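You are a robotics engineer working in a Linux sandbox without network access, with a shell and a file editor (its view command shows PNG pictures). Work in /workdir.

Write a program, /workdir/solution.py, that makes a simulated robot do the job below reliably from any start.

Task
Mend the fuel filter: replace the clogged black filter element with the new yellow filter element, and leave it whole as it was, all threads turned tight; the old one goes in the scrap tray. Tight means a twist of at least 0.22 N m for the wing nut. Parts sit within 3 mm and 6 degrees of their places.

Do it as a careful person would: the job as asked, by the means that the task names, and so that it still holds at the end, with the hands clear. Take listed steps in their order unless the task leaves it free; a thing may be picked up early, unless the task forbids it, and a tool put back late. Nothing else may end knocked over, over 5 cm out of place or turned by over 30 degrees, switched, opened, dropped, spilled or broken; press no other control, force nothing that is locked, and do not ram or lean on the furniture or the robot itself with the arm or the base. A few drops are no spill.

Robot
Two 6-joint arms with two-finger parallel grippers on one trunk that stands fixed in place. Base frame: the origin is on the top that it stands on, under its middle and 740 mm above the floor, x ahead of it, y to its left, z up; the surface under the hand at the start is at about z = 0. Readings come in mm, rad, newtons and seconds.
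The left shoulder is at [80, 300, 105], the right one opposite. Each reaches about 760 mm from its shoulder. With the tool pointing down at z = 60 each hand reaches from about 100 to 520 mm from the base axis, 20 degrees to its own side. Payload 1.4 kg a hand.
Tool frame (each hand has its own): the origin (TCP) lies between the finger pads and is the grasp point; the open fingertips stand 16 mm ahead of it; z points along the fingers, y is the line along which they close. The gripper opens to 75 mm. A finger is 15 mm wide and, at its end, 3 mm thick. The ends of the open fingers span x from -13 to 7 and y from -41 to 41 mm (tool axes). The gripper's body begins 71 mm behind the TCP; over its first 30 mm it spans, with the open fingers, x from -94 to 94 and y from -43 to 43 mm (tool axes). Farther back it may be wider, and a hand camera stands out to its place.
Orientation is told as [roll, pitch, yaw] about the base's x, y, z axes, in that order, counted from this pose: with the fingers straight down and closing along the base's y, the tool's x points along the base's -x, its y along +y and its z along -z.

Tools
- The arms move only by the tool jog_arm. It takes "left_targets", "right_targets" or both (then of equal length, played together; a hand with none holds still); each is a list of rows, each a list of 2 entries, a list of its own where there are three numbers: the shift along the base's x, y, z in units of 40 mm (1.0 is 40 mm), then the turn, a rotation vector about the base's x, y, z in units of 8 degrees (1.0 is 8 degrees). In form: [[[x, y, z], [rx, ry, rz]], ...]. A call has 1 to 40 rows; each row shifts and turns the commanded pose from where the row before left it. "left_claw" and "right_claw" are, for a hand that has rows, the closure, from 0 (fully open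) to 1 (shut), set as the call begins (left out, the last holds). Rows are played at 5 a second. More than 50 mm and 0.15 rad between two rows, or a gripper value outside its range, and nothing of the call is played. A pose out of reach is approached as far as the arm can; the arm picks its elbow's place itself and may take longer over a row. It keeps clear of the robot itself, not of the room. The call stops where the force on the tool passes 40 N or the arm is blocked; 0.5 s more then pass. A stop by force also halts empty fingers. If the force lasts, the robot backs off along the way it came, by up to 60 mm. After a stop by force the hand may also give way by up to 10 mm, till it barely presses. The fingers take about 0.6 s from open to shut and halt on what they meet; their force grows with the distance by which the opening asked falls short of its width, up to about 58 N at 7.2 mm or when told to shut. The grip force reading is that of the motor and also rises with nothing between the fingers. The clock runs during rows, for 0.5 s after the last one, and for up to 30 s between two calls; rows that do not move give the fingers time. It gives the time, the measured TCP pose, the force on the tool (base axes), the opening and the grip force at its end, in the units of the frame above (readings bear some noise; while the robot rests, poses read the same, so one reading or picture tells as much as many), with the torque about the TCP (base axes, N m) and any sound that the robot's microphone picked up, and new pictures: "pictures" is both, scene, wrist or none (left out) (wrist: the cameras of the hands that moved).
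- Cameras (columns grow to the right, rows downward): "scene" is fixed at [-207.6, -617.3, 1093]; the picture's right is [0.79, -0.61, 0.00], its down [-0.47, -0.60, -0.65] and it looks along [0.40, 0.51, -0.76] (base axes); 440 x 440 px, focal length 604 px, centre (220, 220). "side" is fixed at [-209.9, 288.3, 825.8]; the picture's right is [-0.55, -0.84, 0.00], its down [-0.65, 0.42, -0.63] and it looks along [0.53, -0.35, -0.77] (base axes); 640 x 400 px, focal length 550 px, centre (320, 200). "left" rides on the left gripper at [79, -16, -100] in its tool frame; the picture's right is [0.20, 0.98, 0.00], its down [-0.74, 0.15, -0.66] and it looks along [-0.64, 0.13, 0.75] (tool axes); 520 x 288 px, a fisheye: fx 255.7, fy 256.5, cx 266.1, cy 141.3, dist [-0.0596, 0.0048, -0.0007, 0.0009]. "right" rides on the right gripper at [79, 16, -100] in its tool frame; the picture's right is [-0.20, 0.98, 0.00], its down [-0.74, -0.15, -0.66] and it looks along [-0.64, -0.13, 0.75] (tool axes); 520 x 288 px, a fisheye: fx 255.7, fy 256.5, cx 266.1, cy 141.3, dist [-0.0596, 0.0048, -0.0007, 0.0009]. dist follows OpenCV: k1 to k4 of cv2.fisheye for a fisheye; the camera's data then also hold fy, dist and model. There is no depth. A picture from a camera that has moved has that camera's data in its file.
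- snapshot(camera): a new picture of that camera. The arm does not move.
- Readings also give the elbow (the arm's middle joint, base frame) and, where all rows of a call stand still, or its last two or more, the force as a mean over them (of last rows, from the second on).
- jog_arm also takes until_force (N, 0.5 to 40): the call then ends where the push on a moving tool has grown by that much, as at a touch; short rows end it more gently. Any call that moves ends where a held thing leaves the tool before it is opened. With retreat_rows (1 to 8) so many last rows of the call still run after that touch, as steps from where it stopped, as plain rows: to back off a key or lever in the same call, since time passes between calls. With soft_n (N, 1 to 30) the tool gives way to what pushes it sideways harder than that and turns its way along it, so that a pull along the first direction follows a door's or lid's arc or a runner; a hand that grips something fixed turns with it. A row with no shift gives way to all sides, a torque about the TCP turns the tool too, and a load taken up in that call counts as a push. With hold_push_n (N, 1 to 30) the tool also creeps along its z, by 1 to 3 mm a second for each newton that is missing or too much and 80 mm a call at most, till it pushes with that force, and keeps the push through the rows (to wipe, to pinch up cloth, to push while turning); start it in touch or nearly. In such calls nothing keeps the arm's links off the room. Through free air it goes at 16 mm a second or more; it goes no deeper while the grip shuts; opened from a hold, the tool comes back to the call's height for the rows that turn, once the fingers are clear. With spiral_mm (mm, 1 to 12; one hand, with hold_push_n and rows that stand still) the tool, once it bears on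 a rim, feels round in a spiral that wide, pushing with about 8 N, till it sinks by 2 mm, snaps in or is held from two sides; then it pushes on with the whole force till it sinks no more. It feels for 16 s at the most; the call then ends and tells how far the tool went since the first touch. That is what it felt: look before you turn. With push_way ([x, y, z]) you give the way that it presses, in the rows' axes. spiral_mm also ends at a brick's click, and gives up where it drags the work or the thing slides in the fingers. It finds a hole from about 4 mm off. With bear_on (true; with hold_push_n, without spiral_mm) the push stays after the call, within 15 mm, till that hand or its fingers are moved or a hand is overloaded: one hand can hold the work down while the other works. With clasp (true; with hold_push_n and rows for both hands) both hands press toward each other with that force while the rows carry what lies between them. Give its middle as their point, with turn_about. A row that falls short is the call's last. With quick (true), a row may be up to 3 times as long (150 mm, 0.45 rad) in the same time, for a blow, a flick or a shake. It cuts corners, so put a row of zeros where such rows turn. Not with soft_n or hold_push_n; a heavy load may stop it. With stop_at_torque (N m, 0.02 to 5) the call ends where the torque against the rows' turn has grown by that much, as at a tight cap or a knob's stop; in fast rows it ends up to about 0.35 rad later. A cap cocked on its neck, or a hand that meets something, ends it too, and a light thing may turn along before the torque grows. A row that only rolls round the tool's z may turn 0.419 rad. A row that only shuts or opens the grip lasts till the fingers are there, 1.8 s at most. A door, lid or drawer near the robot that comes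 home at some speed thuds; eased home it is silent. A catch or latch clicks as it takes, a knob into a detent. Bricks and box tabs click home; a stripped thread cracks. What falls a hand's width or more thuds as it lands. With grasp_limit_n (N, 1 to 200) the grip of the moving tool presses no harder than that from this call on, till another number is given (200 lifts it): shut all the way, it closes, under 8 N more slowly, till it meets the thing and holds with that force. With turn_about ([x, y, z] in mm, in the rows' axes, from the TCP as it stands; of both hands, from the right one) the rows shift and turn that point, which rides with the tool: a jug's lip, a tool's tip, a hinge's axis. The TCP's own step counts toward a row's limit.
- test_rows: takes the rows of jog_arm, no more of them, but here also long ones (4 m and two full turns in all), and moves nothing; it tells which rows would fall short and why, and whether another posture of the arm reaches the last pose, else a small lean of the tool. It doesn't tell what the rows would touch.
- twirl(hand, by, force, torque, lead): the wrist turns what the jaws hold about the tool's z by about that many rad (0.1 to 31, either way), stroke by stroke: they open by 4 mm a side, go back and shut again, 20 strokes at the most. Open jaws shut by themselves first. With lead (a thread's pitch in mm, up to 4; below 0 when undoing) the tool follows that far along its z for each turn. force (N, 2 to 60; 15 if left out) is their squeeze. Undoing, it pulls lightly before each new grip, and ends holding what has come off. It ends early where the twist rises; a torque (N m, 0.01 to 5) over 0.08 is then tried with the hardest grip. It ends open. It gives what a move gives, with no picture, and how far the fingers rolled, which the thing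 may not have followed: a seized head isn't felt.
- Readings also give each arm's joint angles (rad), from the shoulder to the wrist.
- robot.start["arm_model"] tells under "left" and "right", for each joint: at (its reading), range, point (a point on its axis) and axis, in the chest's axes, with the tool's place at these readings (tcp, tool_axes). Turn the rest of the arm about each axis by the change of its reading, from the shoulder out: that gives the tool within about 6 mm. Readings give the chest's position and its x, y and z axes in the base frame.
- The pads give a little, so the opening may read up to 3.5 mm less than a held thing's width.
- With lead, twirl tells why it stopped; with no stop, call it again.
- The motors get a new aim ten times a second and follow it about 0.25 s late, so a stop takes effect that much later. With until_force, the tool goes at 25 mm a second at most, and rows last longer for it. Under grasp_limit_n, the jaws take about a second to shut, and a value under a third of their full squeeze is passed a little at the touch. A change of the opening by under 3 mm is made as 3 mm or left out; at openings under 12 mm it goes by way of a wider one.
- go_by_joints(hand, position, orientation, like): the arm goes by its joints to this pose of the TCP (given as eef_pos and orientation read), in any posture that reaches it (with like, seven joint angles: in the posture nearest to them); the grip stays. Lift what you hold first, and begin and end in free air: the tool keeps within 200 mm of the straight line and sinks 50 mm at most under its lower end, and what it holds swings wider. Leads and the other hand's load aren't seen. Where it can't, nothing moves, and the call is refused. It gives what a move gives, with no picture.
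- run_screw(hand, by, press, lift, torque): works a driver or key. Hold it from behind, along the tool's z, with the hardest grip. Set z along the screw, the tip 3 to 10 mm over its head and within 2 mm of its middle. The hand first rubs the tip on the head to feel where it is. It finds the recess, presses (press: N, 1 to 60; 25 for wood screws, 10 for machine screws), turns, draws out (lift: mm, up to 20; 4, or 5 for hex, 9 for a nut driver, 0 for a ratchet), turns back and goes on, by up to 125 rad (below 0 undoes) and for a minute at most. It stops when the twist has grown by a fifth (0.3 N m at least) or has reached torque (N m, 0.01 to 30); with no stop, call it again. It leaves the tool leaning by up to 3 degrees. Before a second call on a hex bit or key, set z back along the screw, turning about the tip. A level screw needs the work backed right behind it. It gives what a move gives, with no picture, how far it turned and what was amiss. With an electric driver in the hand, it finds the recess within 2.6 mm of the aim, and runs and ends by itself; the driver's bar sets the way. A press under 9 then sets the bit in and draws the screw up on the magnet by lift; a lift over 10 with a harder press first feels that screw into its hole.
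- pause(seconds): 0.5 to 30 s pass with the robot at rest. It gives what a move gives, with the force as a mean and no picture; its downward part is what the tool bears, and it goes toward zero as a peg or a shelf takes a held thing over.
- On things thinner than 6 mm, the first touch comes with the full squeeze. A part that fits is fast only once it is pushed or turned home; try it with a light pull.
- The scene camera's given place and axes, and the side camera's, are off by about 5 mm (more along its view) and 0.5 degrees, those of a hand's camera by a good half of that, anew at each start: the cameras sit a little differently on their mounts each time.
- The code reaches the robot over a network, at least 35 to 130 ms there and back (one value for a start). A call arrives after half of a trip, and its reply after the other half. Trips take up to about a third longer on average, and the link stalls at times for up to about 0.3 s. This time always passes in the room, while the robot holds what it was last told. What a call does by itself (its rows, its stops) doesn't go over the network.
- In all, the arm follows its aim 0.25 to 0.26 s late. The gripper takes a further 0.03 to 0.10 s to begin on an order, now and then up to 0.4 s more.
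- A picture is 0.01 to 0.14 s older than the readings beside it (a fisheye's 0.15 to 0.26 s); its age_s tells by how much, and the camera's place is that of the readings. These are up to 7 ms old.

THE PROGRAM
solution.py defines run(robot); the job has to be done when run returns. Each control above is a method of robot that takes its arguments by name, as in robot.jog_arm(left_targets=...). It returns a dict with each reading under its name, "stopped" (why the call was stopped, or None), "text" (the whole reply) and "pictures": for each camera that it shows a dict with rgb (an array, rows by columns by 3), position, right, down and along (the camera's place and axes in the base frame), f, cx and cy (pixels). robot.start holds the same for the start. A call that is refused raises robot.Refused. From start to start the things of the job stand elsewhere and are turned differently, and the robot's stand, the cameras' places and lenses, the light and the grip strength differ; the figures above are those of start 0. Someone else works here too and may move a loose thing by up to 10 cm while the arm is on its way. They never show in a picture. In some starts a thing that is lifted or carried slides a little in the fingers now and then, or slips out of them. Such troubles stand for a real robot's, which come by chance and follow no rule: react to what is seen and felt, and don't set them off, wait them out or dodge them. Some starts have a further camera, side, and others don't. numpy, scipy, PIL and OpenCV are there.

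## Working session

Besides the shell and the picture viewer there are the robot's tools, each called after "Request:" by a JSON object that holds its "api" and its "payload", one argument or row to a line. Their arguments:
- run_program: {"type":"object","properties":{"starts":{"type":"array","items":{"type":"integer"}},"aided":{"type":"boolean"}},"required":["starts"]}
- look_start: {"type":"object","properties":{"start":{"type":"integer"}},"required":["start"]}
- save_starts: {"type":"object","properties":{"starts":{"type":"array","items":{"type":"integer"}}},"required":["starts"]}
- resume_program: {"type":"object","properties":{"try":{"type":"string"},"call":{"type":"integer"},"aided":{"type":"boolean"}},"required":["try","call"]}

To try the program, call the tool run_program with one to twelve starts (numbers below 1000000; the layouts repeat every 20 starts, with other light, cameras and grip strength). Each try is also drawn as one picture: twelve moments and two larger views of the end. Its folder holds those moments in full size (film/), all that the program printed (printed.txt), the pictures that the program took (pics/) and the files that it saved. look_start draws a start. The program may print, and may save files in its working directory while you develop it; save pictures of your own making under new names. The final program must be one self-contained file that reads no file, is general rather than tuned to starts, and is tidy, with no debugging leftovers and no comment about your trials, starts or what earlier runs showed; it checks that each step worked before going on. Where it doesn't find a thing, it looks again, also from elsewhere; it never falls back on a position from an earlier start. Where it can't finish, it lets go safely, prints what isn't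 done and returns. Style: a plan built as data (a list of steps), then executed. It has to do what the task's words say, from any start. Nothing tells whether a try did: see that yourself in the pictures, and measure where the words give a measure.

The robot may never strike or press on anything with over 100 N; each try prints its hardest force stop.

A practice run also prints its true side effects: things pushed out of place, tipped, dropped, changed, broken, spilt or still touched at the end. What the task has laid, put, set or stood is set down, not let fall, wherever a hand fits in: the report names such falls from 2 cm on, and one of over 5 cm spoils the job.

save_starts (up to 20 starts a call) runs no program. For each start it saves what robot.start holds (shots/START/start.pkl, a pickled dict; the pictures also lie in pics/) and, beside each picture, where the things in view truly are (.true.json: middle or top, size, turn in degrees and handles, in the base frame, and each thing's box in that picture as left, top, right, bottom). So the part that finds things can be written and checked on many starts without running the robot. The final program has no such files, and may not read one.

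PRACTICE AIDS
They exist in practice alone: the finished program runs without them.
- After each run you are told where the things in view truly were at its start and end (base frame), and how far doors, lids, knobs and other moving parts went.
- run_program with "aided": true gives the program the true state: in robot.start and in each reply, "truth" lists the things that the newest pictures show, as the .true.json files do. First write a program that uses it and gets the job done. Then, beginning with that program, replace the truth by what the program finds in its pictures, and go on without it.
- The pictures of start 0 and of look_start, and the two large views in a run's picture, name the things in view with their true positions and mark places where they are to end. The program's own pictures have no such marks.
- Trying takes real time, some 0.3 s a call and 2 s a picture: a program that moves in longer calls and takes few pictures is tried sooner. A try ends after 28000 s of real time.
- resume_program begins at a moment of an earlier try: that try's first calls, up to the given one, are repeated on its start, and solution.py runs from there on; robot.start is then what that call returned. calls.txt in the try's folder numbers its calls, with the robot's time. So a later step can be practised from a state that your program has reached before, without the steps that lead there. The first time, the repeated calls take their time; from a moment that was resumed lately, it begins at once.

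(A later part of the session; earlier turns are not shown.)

```bash
cd /workdir && sed -n 1120,1720p solution.py
```

```text
                if arm.reply["stopped"]:
                    raise Trouble(f"the {arm.side} arm was stopped: {arm.reply['stopped']}")
            if whole or norm(arm.stance[0] - tips - depth * UP) < 8:
                if depth < 1 or arm.lower(depth, pace=9):
                    return
                break
        raise Trouble(f"the {arm.side} hand does not get to {np.round(tips)}")

    @staticmethod
    def resting_stance(arm):
        yaw = 0.2 * np.sign(arm.foot[1])
        return carry(upright(arm.foot, yaw), (215, 0, 150)), yaw, 0.05

    def rest(self):
        if self.arm:
            self.travel(*self.resting_stance(self.arm))

    def use(self, arm):
        """Make this the working arm; the other one gets out of the way."""
        if arm is not self.arm:
            self.rest()
            self.arm = arm

    def grip_pose(self, name, foot, yaw, lean):
        """The pose of the hand on a part that has its foot there."""
        kind = self.kinds[name]
        if name == self.held:
            pose = hand_pose((0, 0, 0), yaw, lean)
            return frame(foot - np.r_[(pose @ self.grasp)[:2, 3], self.lowest_at(pose)]) @ pose
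        if kind.tilt:
            return hand_pose(foot + kind.hold * UP, yaw, lean) @ frame((0, 0, 9))
        return hand_pose(foot + (kind.hold + 7 * np.sin(abs(lean))) * UP, yaw, lean)

    def gape(self, name):
        return min(self.kinds[name].width + 26, FULL_OPENING)

    def awkwardness(self, arm, foot, twist):
        """What speaks against a twist of the hand at a place: its size, and that it has gone wrong there."""
        yaw = arm.bearing(foot) + twist
        return abs(twist) + 3 * sum(bad.arm is arm and norm((bad.tips - foot)[:2]) < 40
                                    and abs(wrapped(bad.yaw - yaw)) < 0.3 for bad in self.mishaps)

    def free_twist(self, arm, name, site, lean):
        """The best twist of the hand with which it can see and take or leave a part at a site, or None.
        While the part is not yet in the hand, there has to be room to spare."""
        bench, foot, period = self.bench, site.foot, self.kinds[name].period
        gap, margin = (4.5, 0.0) if self.held else (7, 0.05)
        rise = (OVER_STUD if bench.on_stud(foot) else CRUISE + 20 * abs(lean)) - foot[2]
        cramped = any(norm((foot - centre)[:2]) < 200 + 100 * abs(lean) for centre, _, _ in bench.robot_parts)
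        twists = TWISTS
        if period and site.yaw is not None:
            twists = wrapped(site.yaw + np.pi * (lean < 0) + np.arange(0, 6, period) - arm.bearing(foot))
        for twist in sorted(twists, key=lambda t: self.awkwardness(arm, foot, t)):
            yaw = arm.bearing(foot) + twist
            pose = self.grip_pose(name, foot, yaw, lean)
            points = carry(pose, [*hand_points(self.gape(name)), *LINE_OF_SIGHT])
            if not bench.has_room(points, name, foot, gap) or (not self.held and points[:, 2].min() < foot[2] + 1):
                continue
            if arm.reaches(pose, margin) and arm.reaches(raised(pose, rise), margin):
                if not cramped or arm.comes_down_to(carry(pose, FINGERTIP) - (gap, 0, gap), yaw, lean, rise):
                    return twist
        return None

    def choose_hold(self, name, sites, arms, leans):
        """The arm, the lean and, for each site, the twist to hold a part with. None if there is no such hold."""
        best, least, tilt = None, np.inf, self.kinds[name].tilt
        for lean, arm in product(leans, arms):
            stretch = max(norm((site.foot - arm.foot)[:2]) for site in sites)
            cost = abs(abs(lean) - tilt / 2) * (1 + tilt) + 0.07 * (arm is not self.arm) + 0.003 * max(stretch - 420, 0)
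            twists = []
            for site in sites:
                if cost < least:
                    twists.append(self.free_twist(arm, name, site, lean))
                    cost += np.inf if twists[-1] is None else 0.3 * self.awkwardness(arm, site.foot, twists[-1])
            if cost < least:
                best, least = Hold(arm, lean, twists), cost
        return best

    def site_of(self, name):
        return Site(self.bench.at[name][:3, 3], yaw_of(self.bench.at[name]))

    def hold_for(self, name, goal):
        """A hold with which a part can be put at goal, or else any hold. A toppled part is held at a slant."""
        sites, toppled = [self.site_of(name), Site(goal)], self.kinds[name].tilt
        hold = not toppled and self.choose_hold(name, sites, self.ready, LEANS[:8])
        if not hold:
            self.rest()
            hold = (not toppled and self.choose_hold(name, sites, self.ready, LEANS[:8])
                    or self.choose_hold(name, sites[:1], self.ready, SLANTS if toppled else SLANTS[::-1]))
        if not hold:
            self.lost = None if name in self.bench.stack else name
            raise Trouble(f"no hand gets at the {name}")
        return hold

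    # ---- taking and leaving

    @property
    def held_lean(self):
        """The lean of the hand at which the held part stands upright, or as nearly so as the table lets it."""
        lean = np.clip(np.arctan2(-self.grasp[0, 2], -self.grasp[2, 2]), -self.most_lean, self.most_lean)
        while abs(lean) > 0.65:
            pose = hand_pose((0, 0, 0), 0, lean)
            if carry(pose, HAND_BODY)[:, 2].min() > self.lowest_at(pose) + 2:
                break
            lean *= 0.98
        return lean

    @property
    def held_foot(self):
        return (self.arm.pose @ self.grasp)[:3, 3]

    @property
    def lowest(self):
        """The height of the held part's foot, or of the empty fingertips."""
        return self.lowest_at(self.arm.pose)

    def lowest_at(self, pose):
        if not self.held:
            return carry(pose, FINGERTIP)[2] - 7 * abs(pose[2, 0])
        part = pose @ self.grasp
        return part[2, 3] if tilt_of(part) < 0.1 else carry(part, all_edges(KINDS[self.held].shape)[0])[:, 2].min()

    def bring_to(self, height, pace=5.0):
        """Bring the held part, or the empty fingertips, to a height. Returns whether the way was free."""
        rise = height - self.lowest_at(self.arm.goal)
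        return self.arm.lift(rise, pace) if rise > 0 else self.arm.lower(-rise, pace)

    def carry_over(self, place):
        """Carry the held part to a safe height over a place."""
        arm, lean = self.arm, self.held_lean
        yaw = arm.bearing(place) + (self.free_twist(arm, self.held, Site(place), lean) or 0.0)
        foot = np.r_[place[:2], OVER_STUD if self.bench.on_stud(place) else CRUISE]
        self.travel(carry(self.grip_pose(self.held, foot, yaw, lean), FINGERTIP), yaw, lean)

    def close_on(self, name, force):
        arm, kind = self.arm, self.kinds[name]
        arm.grip(force)
        if not kind.width - 4 < arm.opening < kind.width + (0.1 if name == WASHER else 2):
            arm.open(self.gape(name))
            raise Trouble(f"the fingers missed the {name}")

    def take_over(self, name):
        """From now on the part goes with the hand. The pads have centred and squared it."""
        grasp = inv(self.arm.pose) @ self.bench.at.pop(name) @ self.kinds[name].rest
        grasp = motion(np.r_[0, 0, 0, np.cross(grasp[:3, 2], grasp[:3, 2] * [1, 0, 1])], FINGERTIP) @ grasp
        grasp[1, 3] = 0
        self.held, self.grasp, self.first_grasp = name, grasp, grasp
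        self.kinds[name], self.most_lean = KINDS[name], np.pi
        self.arm.gripped = self.arm.opening
        if name in self.bench.stack:
            self.bench.stack.remove(name)

    def reach_for(self, name, goal):
        """Bring the open fingers before a part, and see that it is there. Returns the hand's yaw and lean."""
        bench = self.bench
        for _ in range(4):
            kind, foot = self.kinds[name], bench.at[name][:3, 3]
            arm, lean, twists = self.hold_for(name, goal)
            self.use(arm)
            yaw = arm.bearing(foot) + twists[0]
            if name in bench.stack:
                self.travel(bench.stud + (max(STUD_TOP, foot[2] + kind.height) + 12) * UP, yaw, lean, self.gape(name))
                if not self.look().anchored:
                    raise Trouble("the filter is not to be seen under the hand")
                return yaw, lean
            before = bench.at[name] = upright(foot, yaw + np.pi * (lean < 0))
            tips = carry(self.grip_pose(name, foot, yaw, lean), FINGERTIP - (kind.height - kind.hold + 18) * UP)
            self.travel(tips, yaw, lean, self.gape(name))
            if not self.sight(name, 5):
                self.mishaps.append(self.heading_for)
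                self.find_again(name)
            elif norm(bench.at[name][:3, 3] - foot) < 10:
                return yaw + bool(kind.period) * step_between(before, bench.at[name])[5], lean
        raise Trouble(f"the {name} is not where it was seen")

    def pick(self, name, goal):
        """Shut the fingers on a part on the stud or on the table."""
        yaw, lean = self.reach_for(name, goal)
        bench, kind = self.bench, self.kinds[name]
        arm, foot, loose = self.arm, bench.at[name][:3, 3], name not in bench.stack
        pose = self.grip_pose(name, foot, yaw, lean)
        depth = max(arm.goal[2, 3] - pose[2, 3], 0)
        if not (arm.move(raised(pose, depth), pace=8) and arm.lower(depth) and arm.move(pose)):
            raise Trouble(f"the hand does not get down to the {name}")
        if loose and kind.hold < 10 and not any(norm((point - foot)[:2]) < 20 for point in arm.felt):
            ground = bench.ground(foot)
            self.bear_down(ground[2])
            if abs(ground[2] - self.lowest) < 7:
                arm.learn_height(ground[2] - self.lowest)
            bench.at[name][:3, 3] = ground
            arm.lift(kind.hold + 1 + arm.lag)
            self.sight(name, 3, 0.3)
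            pose = self.grip_pose(name, bench.at[name][:3, 3], yaw, lean)
            arm.move(pose)
        arm.settle(pose)
        if loose and not self.sight(name, 1.5, 0.5, enough=GLIMPSED):
            raise Trouble(f"the {name} is not between the fingers")
        self.close_on(name, SQUEEZE)
        self.take_over(name)

    def lift_clear(self):
        clear = OVER_STUD if self.bench.on_stud(self.held_foot) else 16
        for _ in range(3):
            self.bring_to(max(clear, self.lowest))
            self.look()
            if self.lowest > clear - 8:
                return
        raise Trouble(f"the {self.held} does not come up")

    def take(self, name, goal):
        """Lift a part in such a way that it can be put at goal. One that has toppled or is in an awkward place
        is first stood elsewhere; one that has slid to the fingertips is put back and taken anew."""
        bench = self.bench
        for _ in range(4):
            if self.held != name:
                self.pick(name, goal)
            self.lift_clear()
            toppled = tilt_of(self.arm.pose @ self.grasp) > 0.5
            slid = carry(inv(self.grasp), FINGERTIP)[2] > KINDS[name].hold + 7
            if slid and not toppled and self.lowest < 30:
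                self.set_down(bench.ground(self.held_foot))
            elif toppled or self.free_twist(self.arm, name, Site(goal), self.held_lean) is None:
                self.park()
            else:
                return
        raise Trouble(f"no hand can take the {name} to its place")

    def bear_down(self, height):
        """Lower the held part, or the empty fingers, till they bear on what is at about that height."""
        for _ in range(6 if self.bring_to(height - 1, pace=3) else 0):
            before = self.lowest
            self.arm.lift(-2, rest=2)
            if before - self.lowest < 0.6:
                return

    def let_go(self):
        """Ease off, open the fingers and draw them up from the part."""
        arm, name = self.arm, self.held
        arm.lift(0.7 * arm.lag)
        pose = arm.pose @ self.grasp
        self.bench.at[name], self.held = upright(pose[:3, 3], yaw_of(pose)), None
        arm.open(arm.opening + 27)
        arm.lift(KINDS[name].height - KINDS[name].hold + 12, pace=10)

    def set_down(self, spot):
        """Stand the held part on the spot under it, and see that it stands."""
        name, arm = self.held, self.arm
        self.straighten()
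        self.bear_down(spot[2])
        self.look()
        if abs(spot[2] - self.lowest) > (15 if arm.slanted else 7.5):
            raise Trouble(f"the {name} does not come down flat")
        if not arm.slanted:
            arm.learn_height(spot[2] - self.lowest)
        self.let_go()
        self.bench.at[name][2, 3] = spot[2]
        if not self.sight(name, 2, 0.5):
            self.lost = name
            raise Trouble(f"the {name} does not stand where it was put")

    def parking_spot(self, name):
        """A free place for a part that a hand can take it to. Where there is none, the next try asks for less."""
        for spot in self.bench.free_spots(name):
            if self.held:
                hold = self.choose_hold(name, [Site(spot)], [self.arm], [self.held_lean])
            else:
                hold = self.choose_hold(name, [self.site_of(name), Site(spot)], self.ready, LEANS[:8:2])
            if hold and (abs(hold.twists[-1]) < 1 or hold.lean < 0):
                return spot
        self.bench.shunned.clear()
        if self.held:
            self.most_lean = max(abs(self.held_lean) - 0.3, 0.4)
        raise Trouble(f"there is no room for the {name}")

    def park(self):
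        """Stand the held part on bare table. A spot where that does not work is shunned from then on."""
        for doubts_left in (2, 1, 0):
            spot = self.parking_spot(self.held)
            self.bench.shunned.append(spot)
            self.carry_over(spot)
            clutter = self.look().clutter(spot, KINDS[self.held].radius + 12)
            if clutter < 0.06 or not doubts_left:
                self.set_down(spot)
                self.bench.shunned.pop()
                return

    def straighten(self):
        """Lean the hand so that the held part is upright, turning about its foot."""
        _, yaw, lean = self.arm.stance
        goal = self.arm.goal
        if abs(lean - self.held_lean) > 0.015:
            step = np.r_[0, 0, 0, turn(yaw * UP) @ [0, lean - self.held_lean, 0]]
            self.arm.move(motion(step, (goal @ self.grasp)[:3, 3]) @ goal, start=goal)

    def centre_on(self, point):
        """Bring the hole of the held part over a point, by sight."""
        arm, bore = self.arm, KINDS[self.held].bore * UP
        arm.nudge(bob=3)
        arm.aim = arm.read
        for _ in range(5):
            hole = carry(self.look().pose @ inv(arm.mount) @ self.grasp, bore)
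            miss = (point - hole) * [1, 1, 0]
            if norm(miss) < 0.65:
                return
            arm.nudge(miss - 0.3 * miss / norm(miss), bob=3)

    def thread_on(self, seat):
        """Get the held part over the tip of the stud, and a little way down toward its seat.
        The camera is least sure along its line of sight, so further tries are made ahead and behind."""
        arm, entry = self.arm, STUD_TOP - KINDS[self.held].bore
        for ahead in (0, 2, -2, 3.5):
            self.bring_to(entry + 5)
            self.centre_on(carry(upright(self.bench.stud, arm.stance[1]), (ahead, 0, 0)))
            self.bring_to(entry - 6, pace=2)
            for size in (2.5, 6.5):
                arm.nudge(size=size, bob=0)
                if self.lowest < entry - 4.5:
                    break
            if self.lowest < entry - 3:
                self.bring_to(max(entry - 14, seat), pace=3)
                if self.lowest < max(entry - 7.5, seat + 3):
                    return
        raise Trouble(f"the {self.held} does not go onto the stud")

    def slide_down(self, seat):
        """Lower the held part along the stud to its seat, with a wiggle wherever it catches."""
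        for size in (3, 3, 5):
            self.bear_down(seat)
            if self.lowest < seat + 3:
                return
            self.arm.nudge(size=size)
            if self.lowest < seat + 8:
                return
            self.arm.lift(max(self.arm.lag, 0))
        raise Trouble(f"the {self.held} does not go down to its seat")

    # ---- the nut

    def hover_over_stud(self, opening):
        tips, yaw = self.bench.stud + (STUD_TOP + 26) * UP, self.arm.bearing(self.bench.stud)
        self.travel(tips, yaw, self.arm.least_lean(tips, yaw, 0.15) or 0.15, opening)

    def approach_nut(self):
        """Bring the nearer hand over the nut."""
        self.use(min(self.ready, key=lambda arm: norm(arm.foot - self.bench.stud)))
        self.hover_over_stud(NUT_GAPE)

    def see_nut(self):
        """Find how high the nut is on the stud, and how it is turned."""
        bench = self.bench
        if not self.sight(NUT, 0.3):
            raise Trouble("the wing nut is not to be seen on the stud")
        bench.at[NUT][:2, 3] = bench.stud[:2]
        return bench.at[NUT][2, 3]

    def stroke(self, way, force, press=0.0, swing=0.14, **options):
        """Take the nut by its hub and turn it by up to half a turn; way 1 undoes it. The fingers stay shut.
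        Returns whether the stroke ran to its end."""
        arm, nut = self.arm, self.bench.at[NUT]
        foot = nut[:3, 3]
        bearing = arm.bearing(foot)
        first = bearing + wrapped(yaw_of(nut) - bearing + 0.23 * way, np.pi) - 0.23 * way
        last = bearing + way * np.pi / 2
        tips, yaw, leaning = arm.stance
        arm.move(*[hand_pose(tips, y, leaning) for y in np.linspace(yaw, first, 10)[1:]],
                 swing=0.4, quick=True)
        arm.move(self.grip_pose(NUT, foot, first, NUT_LEAN), pace=8)
        arm.settle(self.grip_pose(NUT, foot, first, NUT_LEAN))
        self.close_on(NUT, force)
        before = arm.pose
        turns = np.linspace(0, last - first, 2 + int(abs(last - first) / 0.13))[1:]
        whole = arm.move(*[self.grip_pose(NUT, foot + (PITCH * t / (2 * np.pi) - press) * UP, first + t, NUT_LEAN)
                           for t in turns], swing=swing, **options)
        turned = wrapped(yaw_of(arm.pose) - yaw_of(before) - turns[-1] / 2) + turns[-1] / 2
        self.bench.at[NUT] = upright(foot + PITCH * turned / (2 * np.pi) * UP, yaw_of(nut) + turned)
        return whole

    def comes_off(self):
        """Pull lightly at the gripped nut."""
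        before = self.arm.pose[2, 3]
        self.arm.lift(6, pace=2, rest=2)
        if self.arm.pose[2, 3] - before > 3:
            self.bench.at[NUT] = raised(self.bench.at[NUT], self.arm.pose[2, 3] - before)
            return True
        self.arm.lift(-6)
        return False

    def bears_twist(self):
        """Turn the gripped nut on in small steps. Returns whether it comes to hold the twist of a tight nut."""
        arm, before = self.arm, self.arm.pose
        arm.grip(HARDEST)
        for _ in range(20):
            goal = arm.goal
            arm.move(motion(np.r_[0, 0, 0, -0.035 * UP], carry(goal, FINGERTIP)) @ goal, start=goal)
            if arm.reading("wrist_torque")[2] > TIGHT:
                break
        nut = self.bench.at[NUT]
        self.bench.at[NUT] = upright(nut[:3, 3], yaw_of(nut) + wrapped(yaw_of(arm.pose) - yaw_of(before)))
        return arm.reading("wrist_torque")[2] > TIGHT

    # ---- after a trouble

    def retrieve(self, name):
        """Find out where a part has landed: back on the stud, or on the table."""
        bench = self.bench
        last = bench.at[name][:3, 3].copy()
        if norm((last - bench.stud)[:2]) < 25:
            self.hover_over_stud(FULL_OPENING)
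            if self.sits_on_stud(name, CLEARLY_SEEN):
                return
        bench.at[name][:3, 3] = bench.ground(last)
        self.find_again(name)

    def free_hand(self):
        """Leave the working hand empty, open and clear of things. A held part is stood on the table."""
        arm, name = self.arm, self.held
        if name and arm.gripped:
            self.lift_clear()
            self.park()
        elif arm:
            if name:
                pose = arm.pose @ self.grasp
                self.bench.at[name], self.held, self.lost = upright(pose[:3, 3], yaw_of(pose)), None, name
            arm.open(max(arm.opening, 45))
            if self.lowest < CRUISE:
                self.bring_to(CRUISE, pace=12)

    def give_up_part(self):
        """Where no place can be found for the held part, lay it on whatever is under it."""
        if self.held:
            self.bear_down(0)
            self.let_go()

    def recover(self):
        """Get to a state from which a step can begin anew, by another way if there is one."""
        if self.heading_for and not self.bench.on_stud(self.heading_for.tips):
            self.mishaps.append(self.heading_for)
        self.free_hand()
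        if self.lost:
            self.retrieve(self.lost)
            self.lost = None

    # ---- the steps

    def find_filter(self):
        """Find the filter with the fixed cameras. Where the arms hide it, they move and their cameras look too."""
        views = {name: View(self.robot.start["pictures"][name]) for name in self.cameras}
        places = {}
        for swing in (0.2, 0.7, -0.3, None):
            for name, view in views.items():
                _, pose = search([view], KINDS[FILTER], (300, 0), 380)
                if pose is not None and (name in self.cameras or not places):
                    places[name] = pose
            if places or swing is None:
                break
            for arm in self.arms:
                side = np.sign(arm.foot[1])
                arm.move(hand_pose(carry(upright(arm.foot, side * swing), (240, 0, 155)), -1.3 * side))
            views = {**self.fixed_views(), **{arm.side: arm.look() for arm in self.arms}}
        if not places:
            raise Trouble("the filter is nowhere to be seen")
        first = next(iter(places.values()))
        places = {name: pose for name, pose in places.items() if norm(pose[:3, 3] - first[:3, 3]) < 60}
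        centre = np.mean([pose[:3, 3] for pose in places.values()], axis=0)
        self.bench.place_filter(upright(centre, np.angle(sum(np.exp(2j * yaw_of(p)) for p in places.values())) / 2))
        for name in self.cameras.keys() & places.keys():
            self.cameras[name] = centre - places[name][:3, 3]
        for arm in self.arms:
            arm.doubt_landmark(centre, 16 / len(places), 1.5 * DEG)
            arm.move(hand_pose(*self.resting_stance(arm)))

    def learn_arms(self):
        """The arm nearer to the filter has to get its bearings; the other one is used only if it does, too."""
        far, near = sorted(self.arms, key=lambda arm: -norm(arm.foot - self.bench.stud))
        for arm in (far, far, near):
            if arm not in self.ready:
                self.take_bearings(arm)
        if near not in self.ready:
            raise Trouble(f"the {near.side} hand's camera does not find the filter")

    def find(self, name):
        if not self.locate(name, self.views + list(self.fixed_views().values()), self.bench.stud, 340):
            self.find_again(name)

    def survey(self):
        self.bench.map_table(self.views)

    def unscrew(self):
        if NUT not in self.bench.stack:
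            return
        self.approach_nut()
        for count in range(40):
            height = self.see_nut()
            self.stroke(1, HARDEST if count < 2 else SQUEEZE)
            if height > KINDS[NUT].seat + 5.5 and self.comes_off():
                self.take_over(NUT)
                return
            self.arm.open(NUT_GAPE)
        raise Trouble("the wing nut does not come off")

    def lay_aside(self, name):
        if name in self.bench.stack:
            self.pick(name, self.parking_spot(name))
        if self.held:
            self.lift_clear()
            self.park()

    def scrap(self, name):
        bench = self.bench
        for _ in range(4):
            if name in bench.at and bench.in_tray(bench.at[name][:3, 3]):
                return
            spot = bench.ground(bench.at[TRAY][:3, 3])
            self.take(name, spot)
            self.carry_over(spot)
            if not self.sight(TRAY, 4):
                self.find_again(TRAY)
            elif norm((bench.at[TRAY][:3, 3] - spot)[:2]) < 8:
                self.set_down(spot)
        raise Trouble("the scrap tray is not where it was seen")

    def put_on(self, name):
        bench = self.bench
        if name in bench.stack and bench.at[name][2, 3] < resting_height(name) + 3:
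            return
        place = bench.stud + resting_height(name) * UP
        self.take(name, place)
        self.carry_over(place)
        self.look()
        self.straighten()
        self.thread_on(place[2])
        self.slide_down(place[2])
        self.let_go()
        if not self.sits_on_stud(name, GLIMPSED):
            self.lost = name
            raise Trouble(f"the {name} is not to be seen on its seat")
        if bench.at[name][2, 3] > place[2] + 3:
            raise Trouble(f"the {name} sits too high")

    def tighten(self):
        self.approach_nut()
        seat = KINDS[NUT].seat
        for _ in range(26):
            height = self.see_nut()
            if height > seat + 1.6:
                free = self.stroke(-1, SQUEEZE, press=2.0 * (height > seat + 5.5), stop_at_torque=TIGHT)
            else:
                free = self.stroke(-1, HARDEST, swing=0.05, stop_at_torque=TIGHT)
            tight = not free and self.bears_twist()
            self.arm.open(NUT_GAPE)
            if tight and self.see_nut() < seat + 2:
                return
            if tight:
                self.stroke(1, HARDEST)
                self.arm.open(NUT_GAPE)
        raise Trouble("the wing nut does not get tight")


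# -------------------------------------------------------------------------------------------- plan

Step = namedtuple("Step", "words action arguments", defaults=[()])
PLAN = [
    Step("find the filter", Job.find_filter),
    Step("take the hands' bearings from the filter", Job.learn_arms),
    Step("find the scrap tray", Job.find, [TRAY]),
    Step("find the new element", Job.find, [NEW]),
    Step("see where the table is bare", Job.survey),
    Step("unscrew the wing nut", Job.unscrew),
    *[Step(f"lay the {name} aside", Job.lay_aside, [name]) for name in (NUT, WASHER, LID, SPRING)],
    Step("put the old element in the scrap tray", Job.scrap, [OLD]),
    *[Step(f"put the {name} on the stud", Job.put_on, [name]) for name in (NEW, SPRING, LID, WASHER, NUT)],
    Step("turn the wing nut tight", Job.tighten),
    Step("take the hands away", Job.rest),
]
RETREAT = [Step("set down what is held", Job.free_hand), Step("let go", Job.give_up_part), PLAN[-1]]
ATTEMPTS = 6


def attempt(job, step):
    """Do a step, with a new beginning after each trouble. Returns whether it got done."""
    for number in range(ATTEMPTS):
        try:
            if number:
                job.recover()
            step.action(job, *step.arguments)
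            return True
        except (Trouble, job.robot.Refused) as trouble:
            print(f"Trouble in '{step.words}': {trouble}")
    return False


def run(robot):
    job = Job(robot)
    for number, step in enumerate(PLAN):
        if not attempt(job, step):
            job.lost = None
            for last_step in RETREAT:
                attempt(job, last_step)
            print("Not done:", "; ".join(left.words for left in PLAN[number:]))
            return
    print("Done: the filter has its new element, the wing nut is tight, the old element is in the scrap tray.")
```

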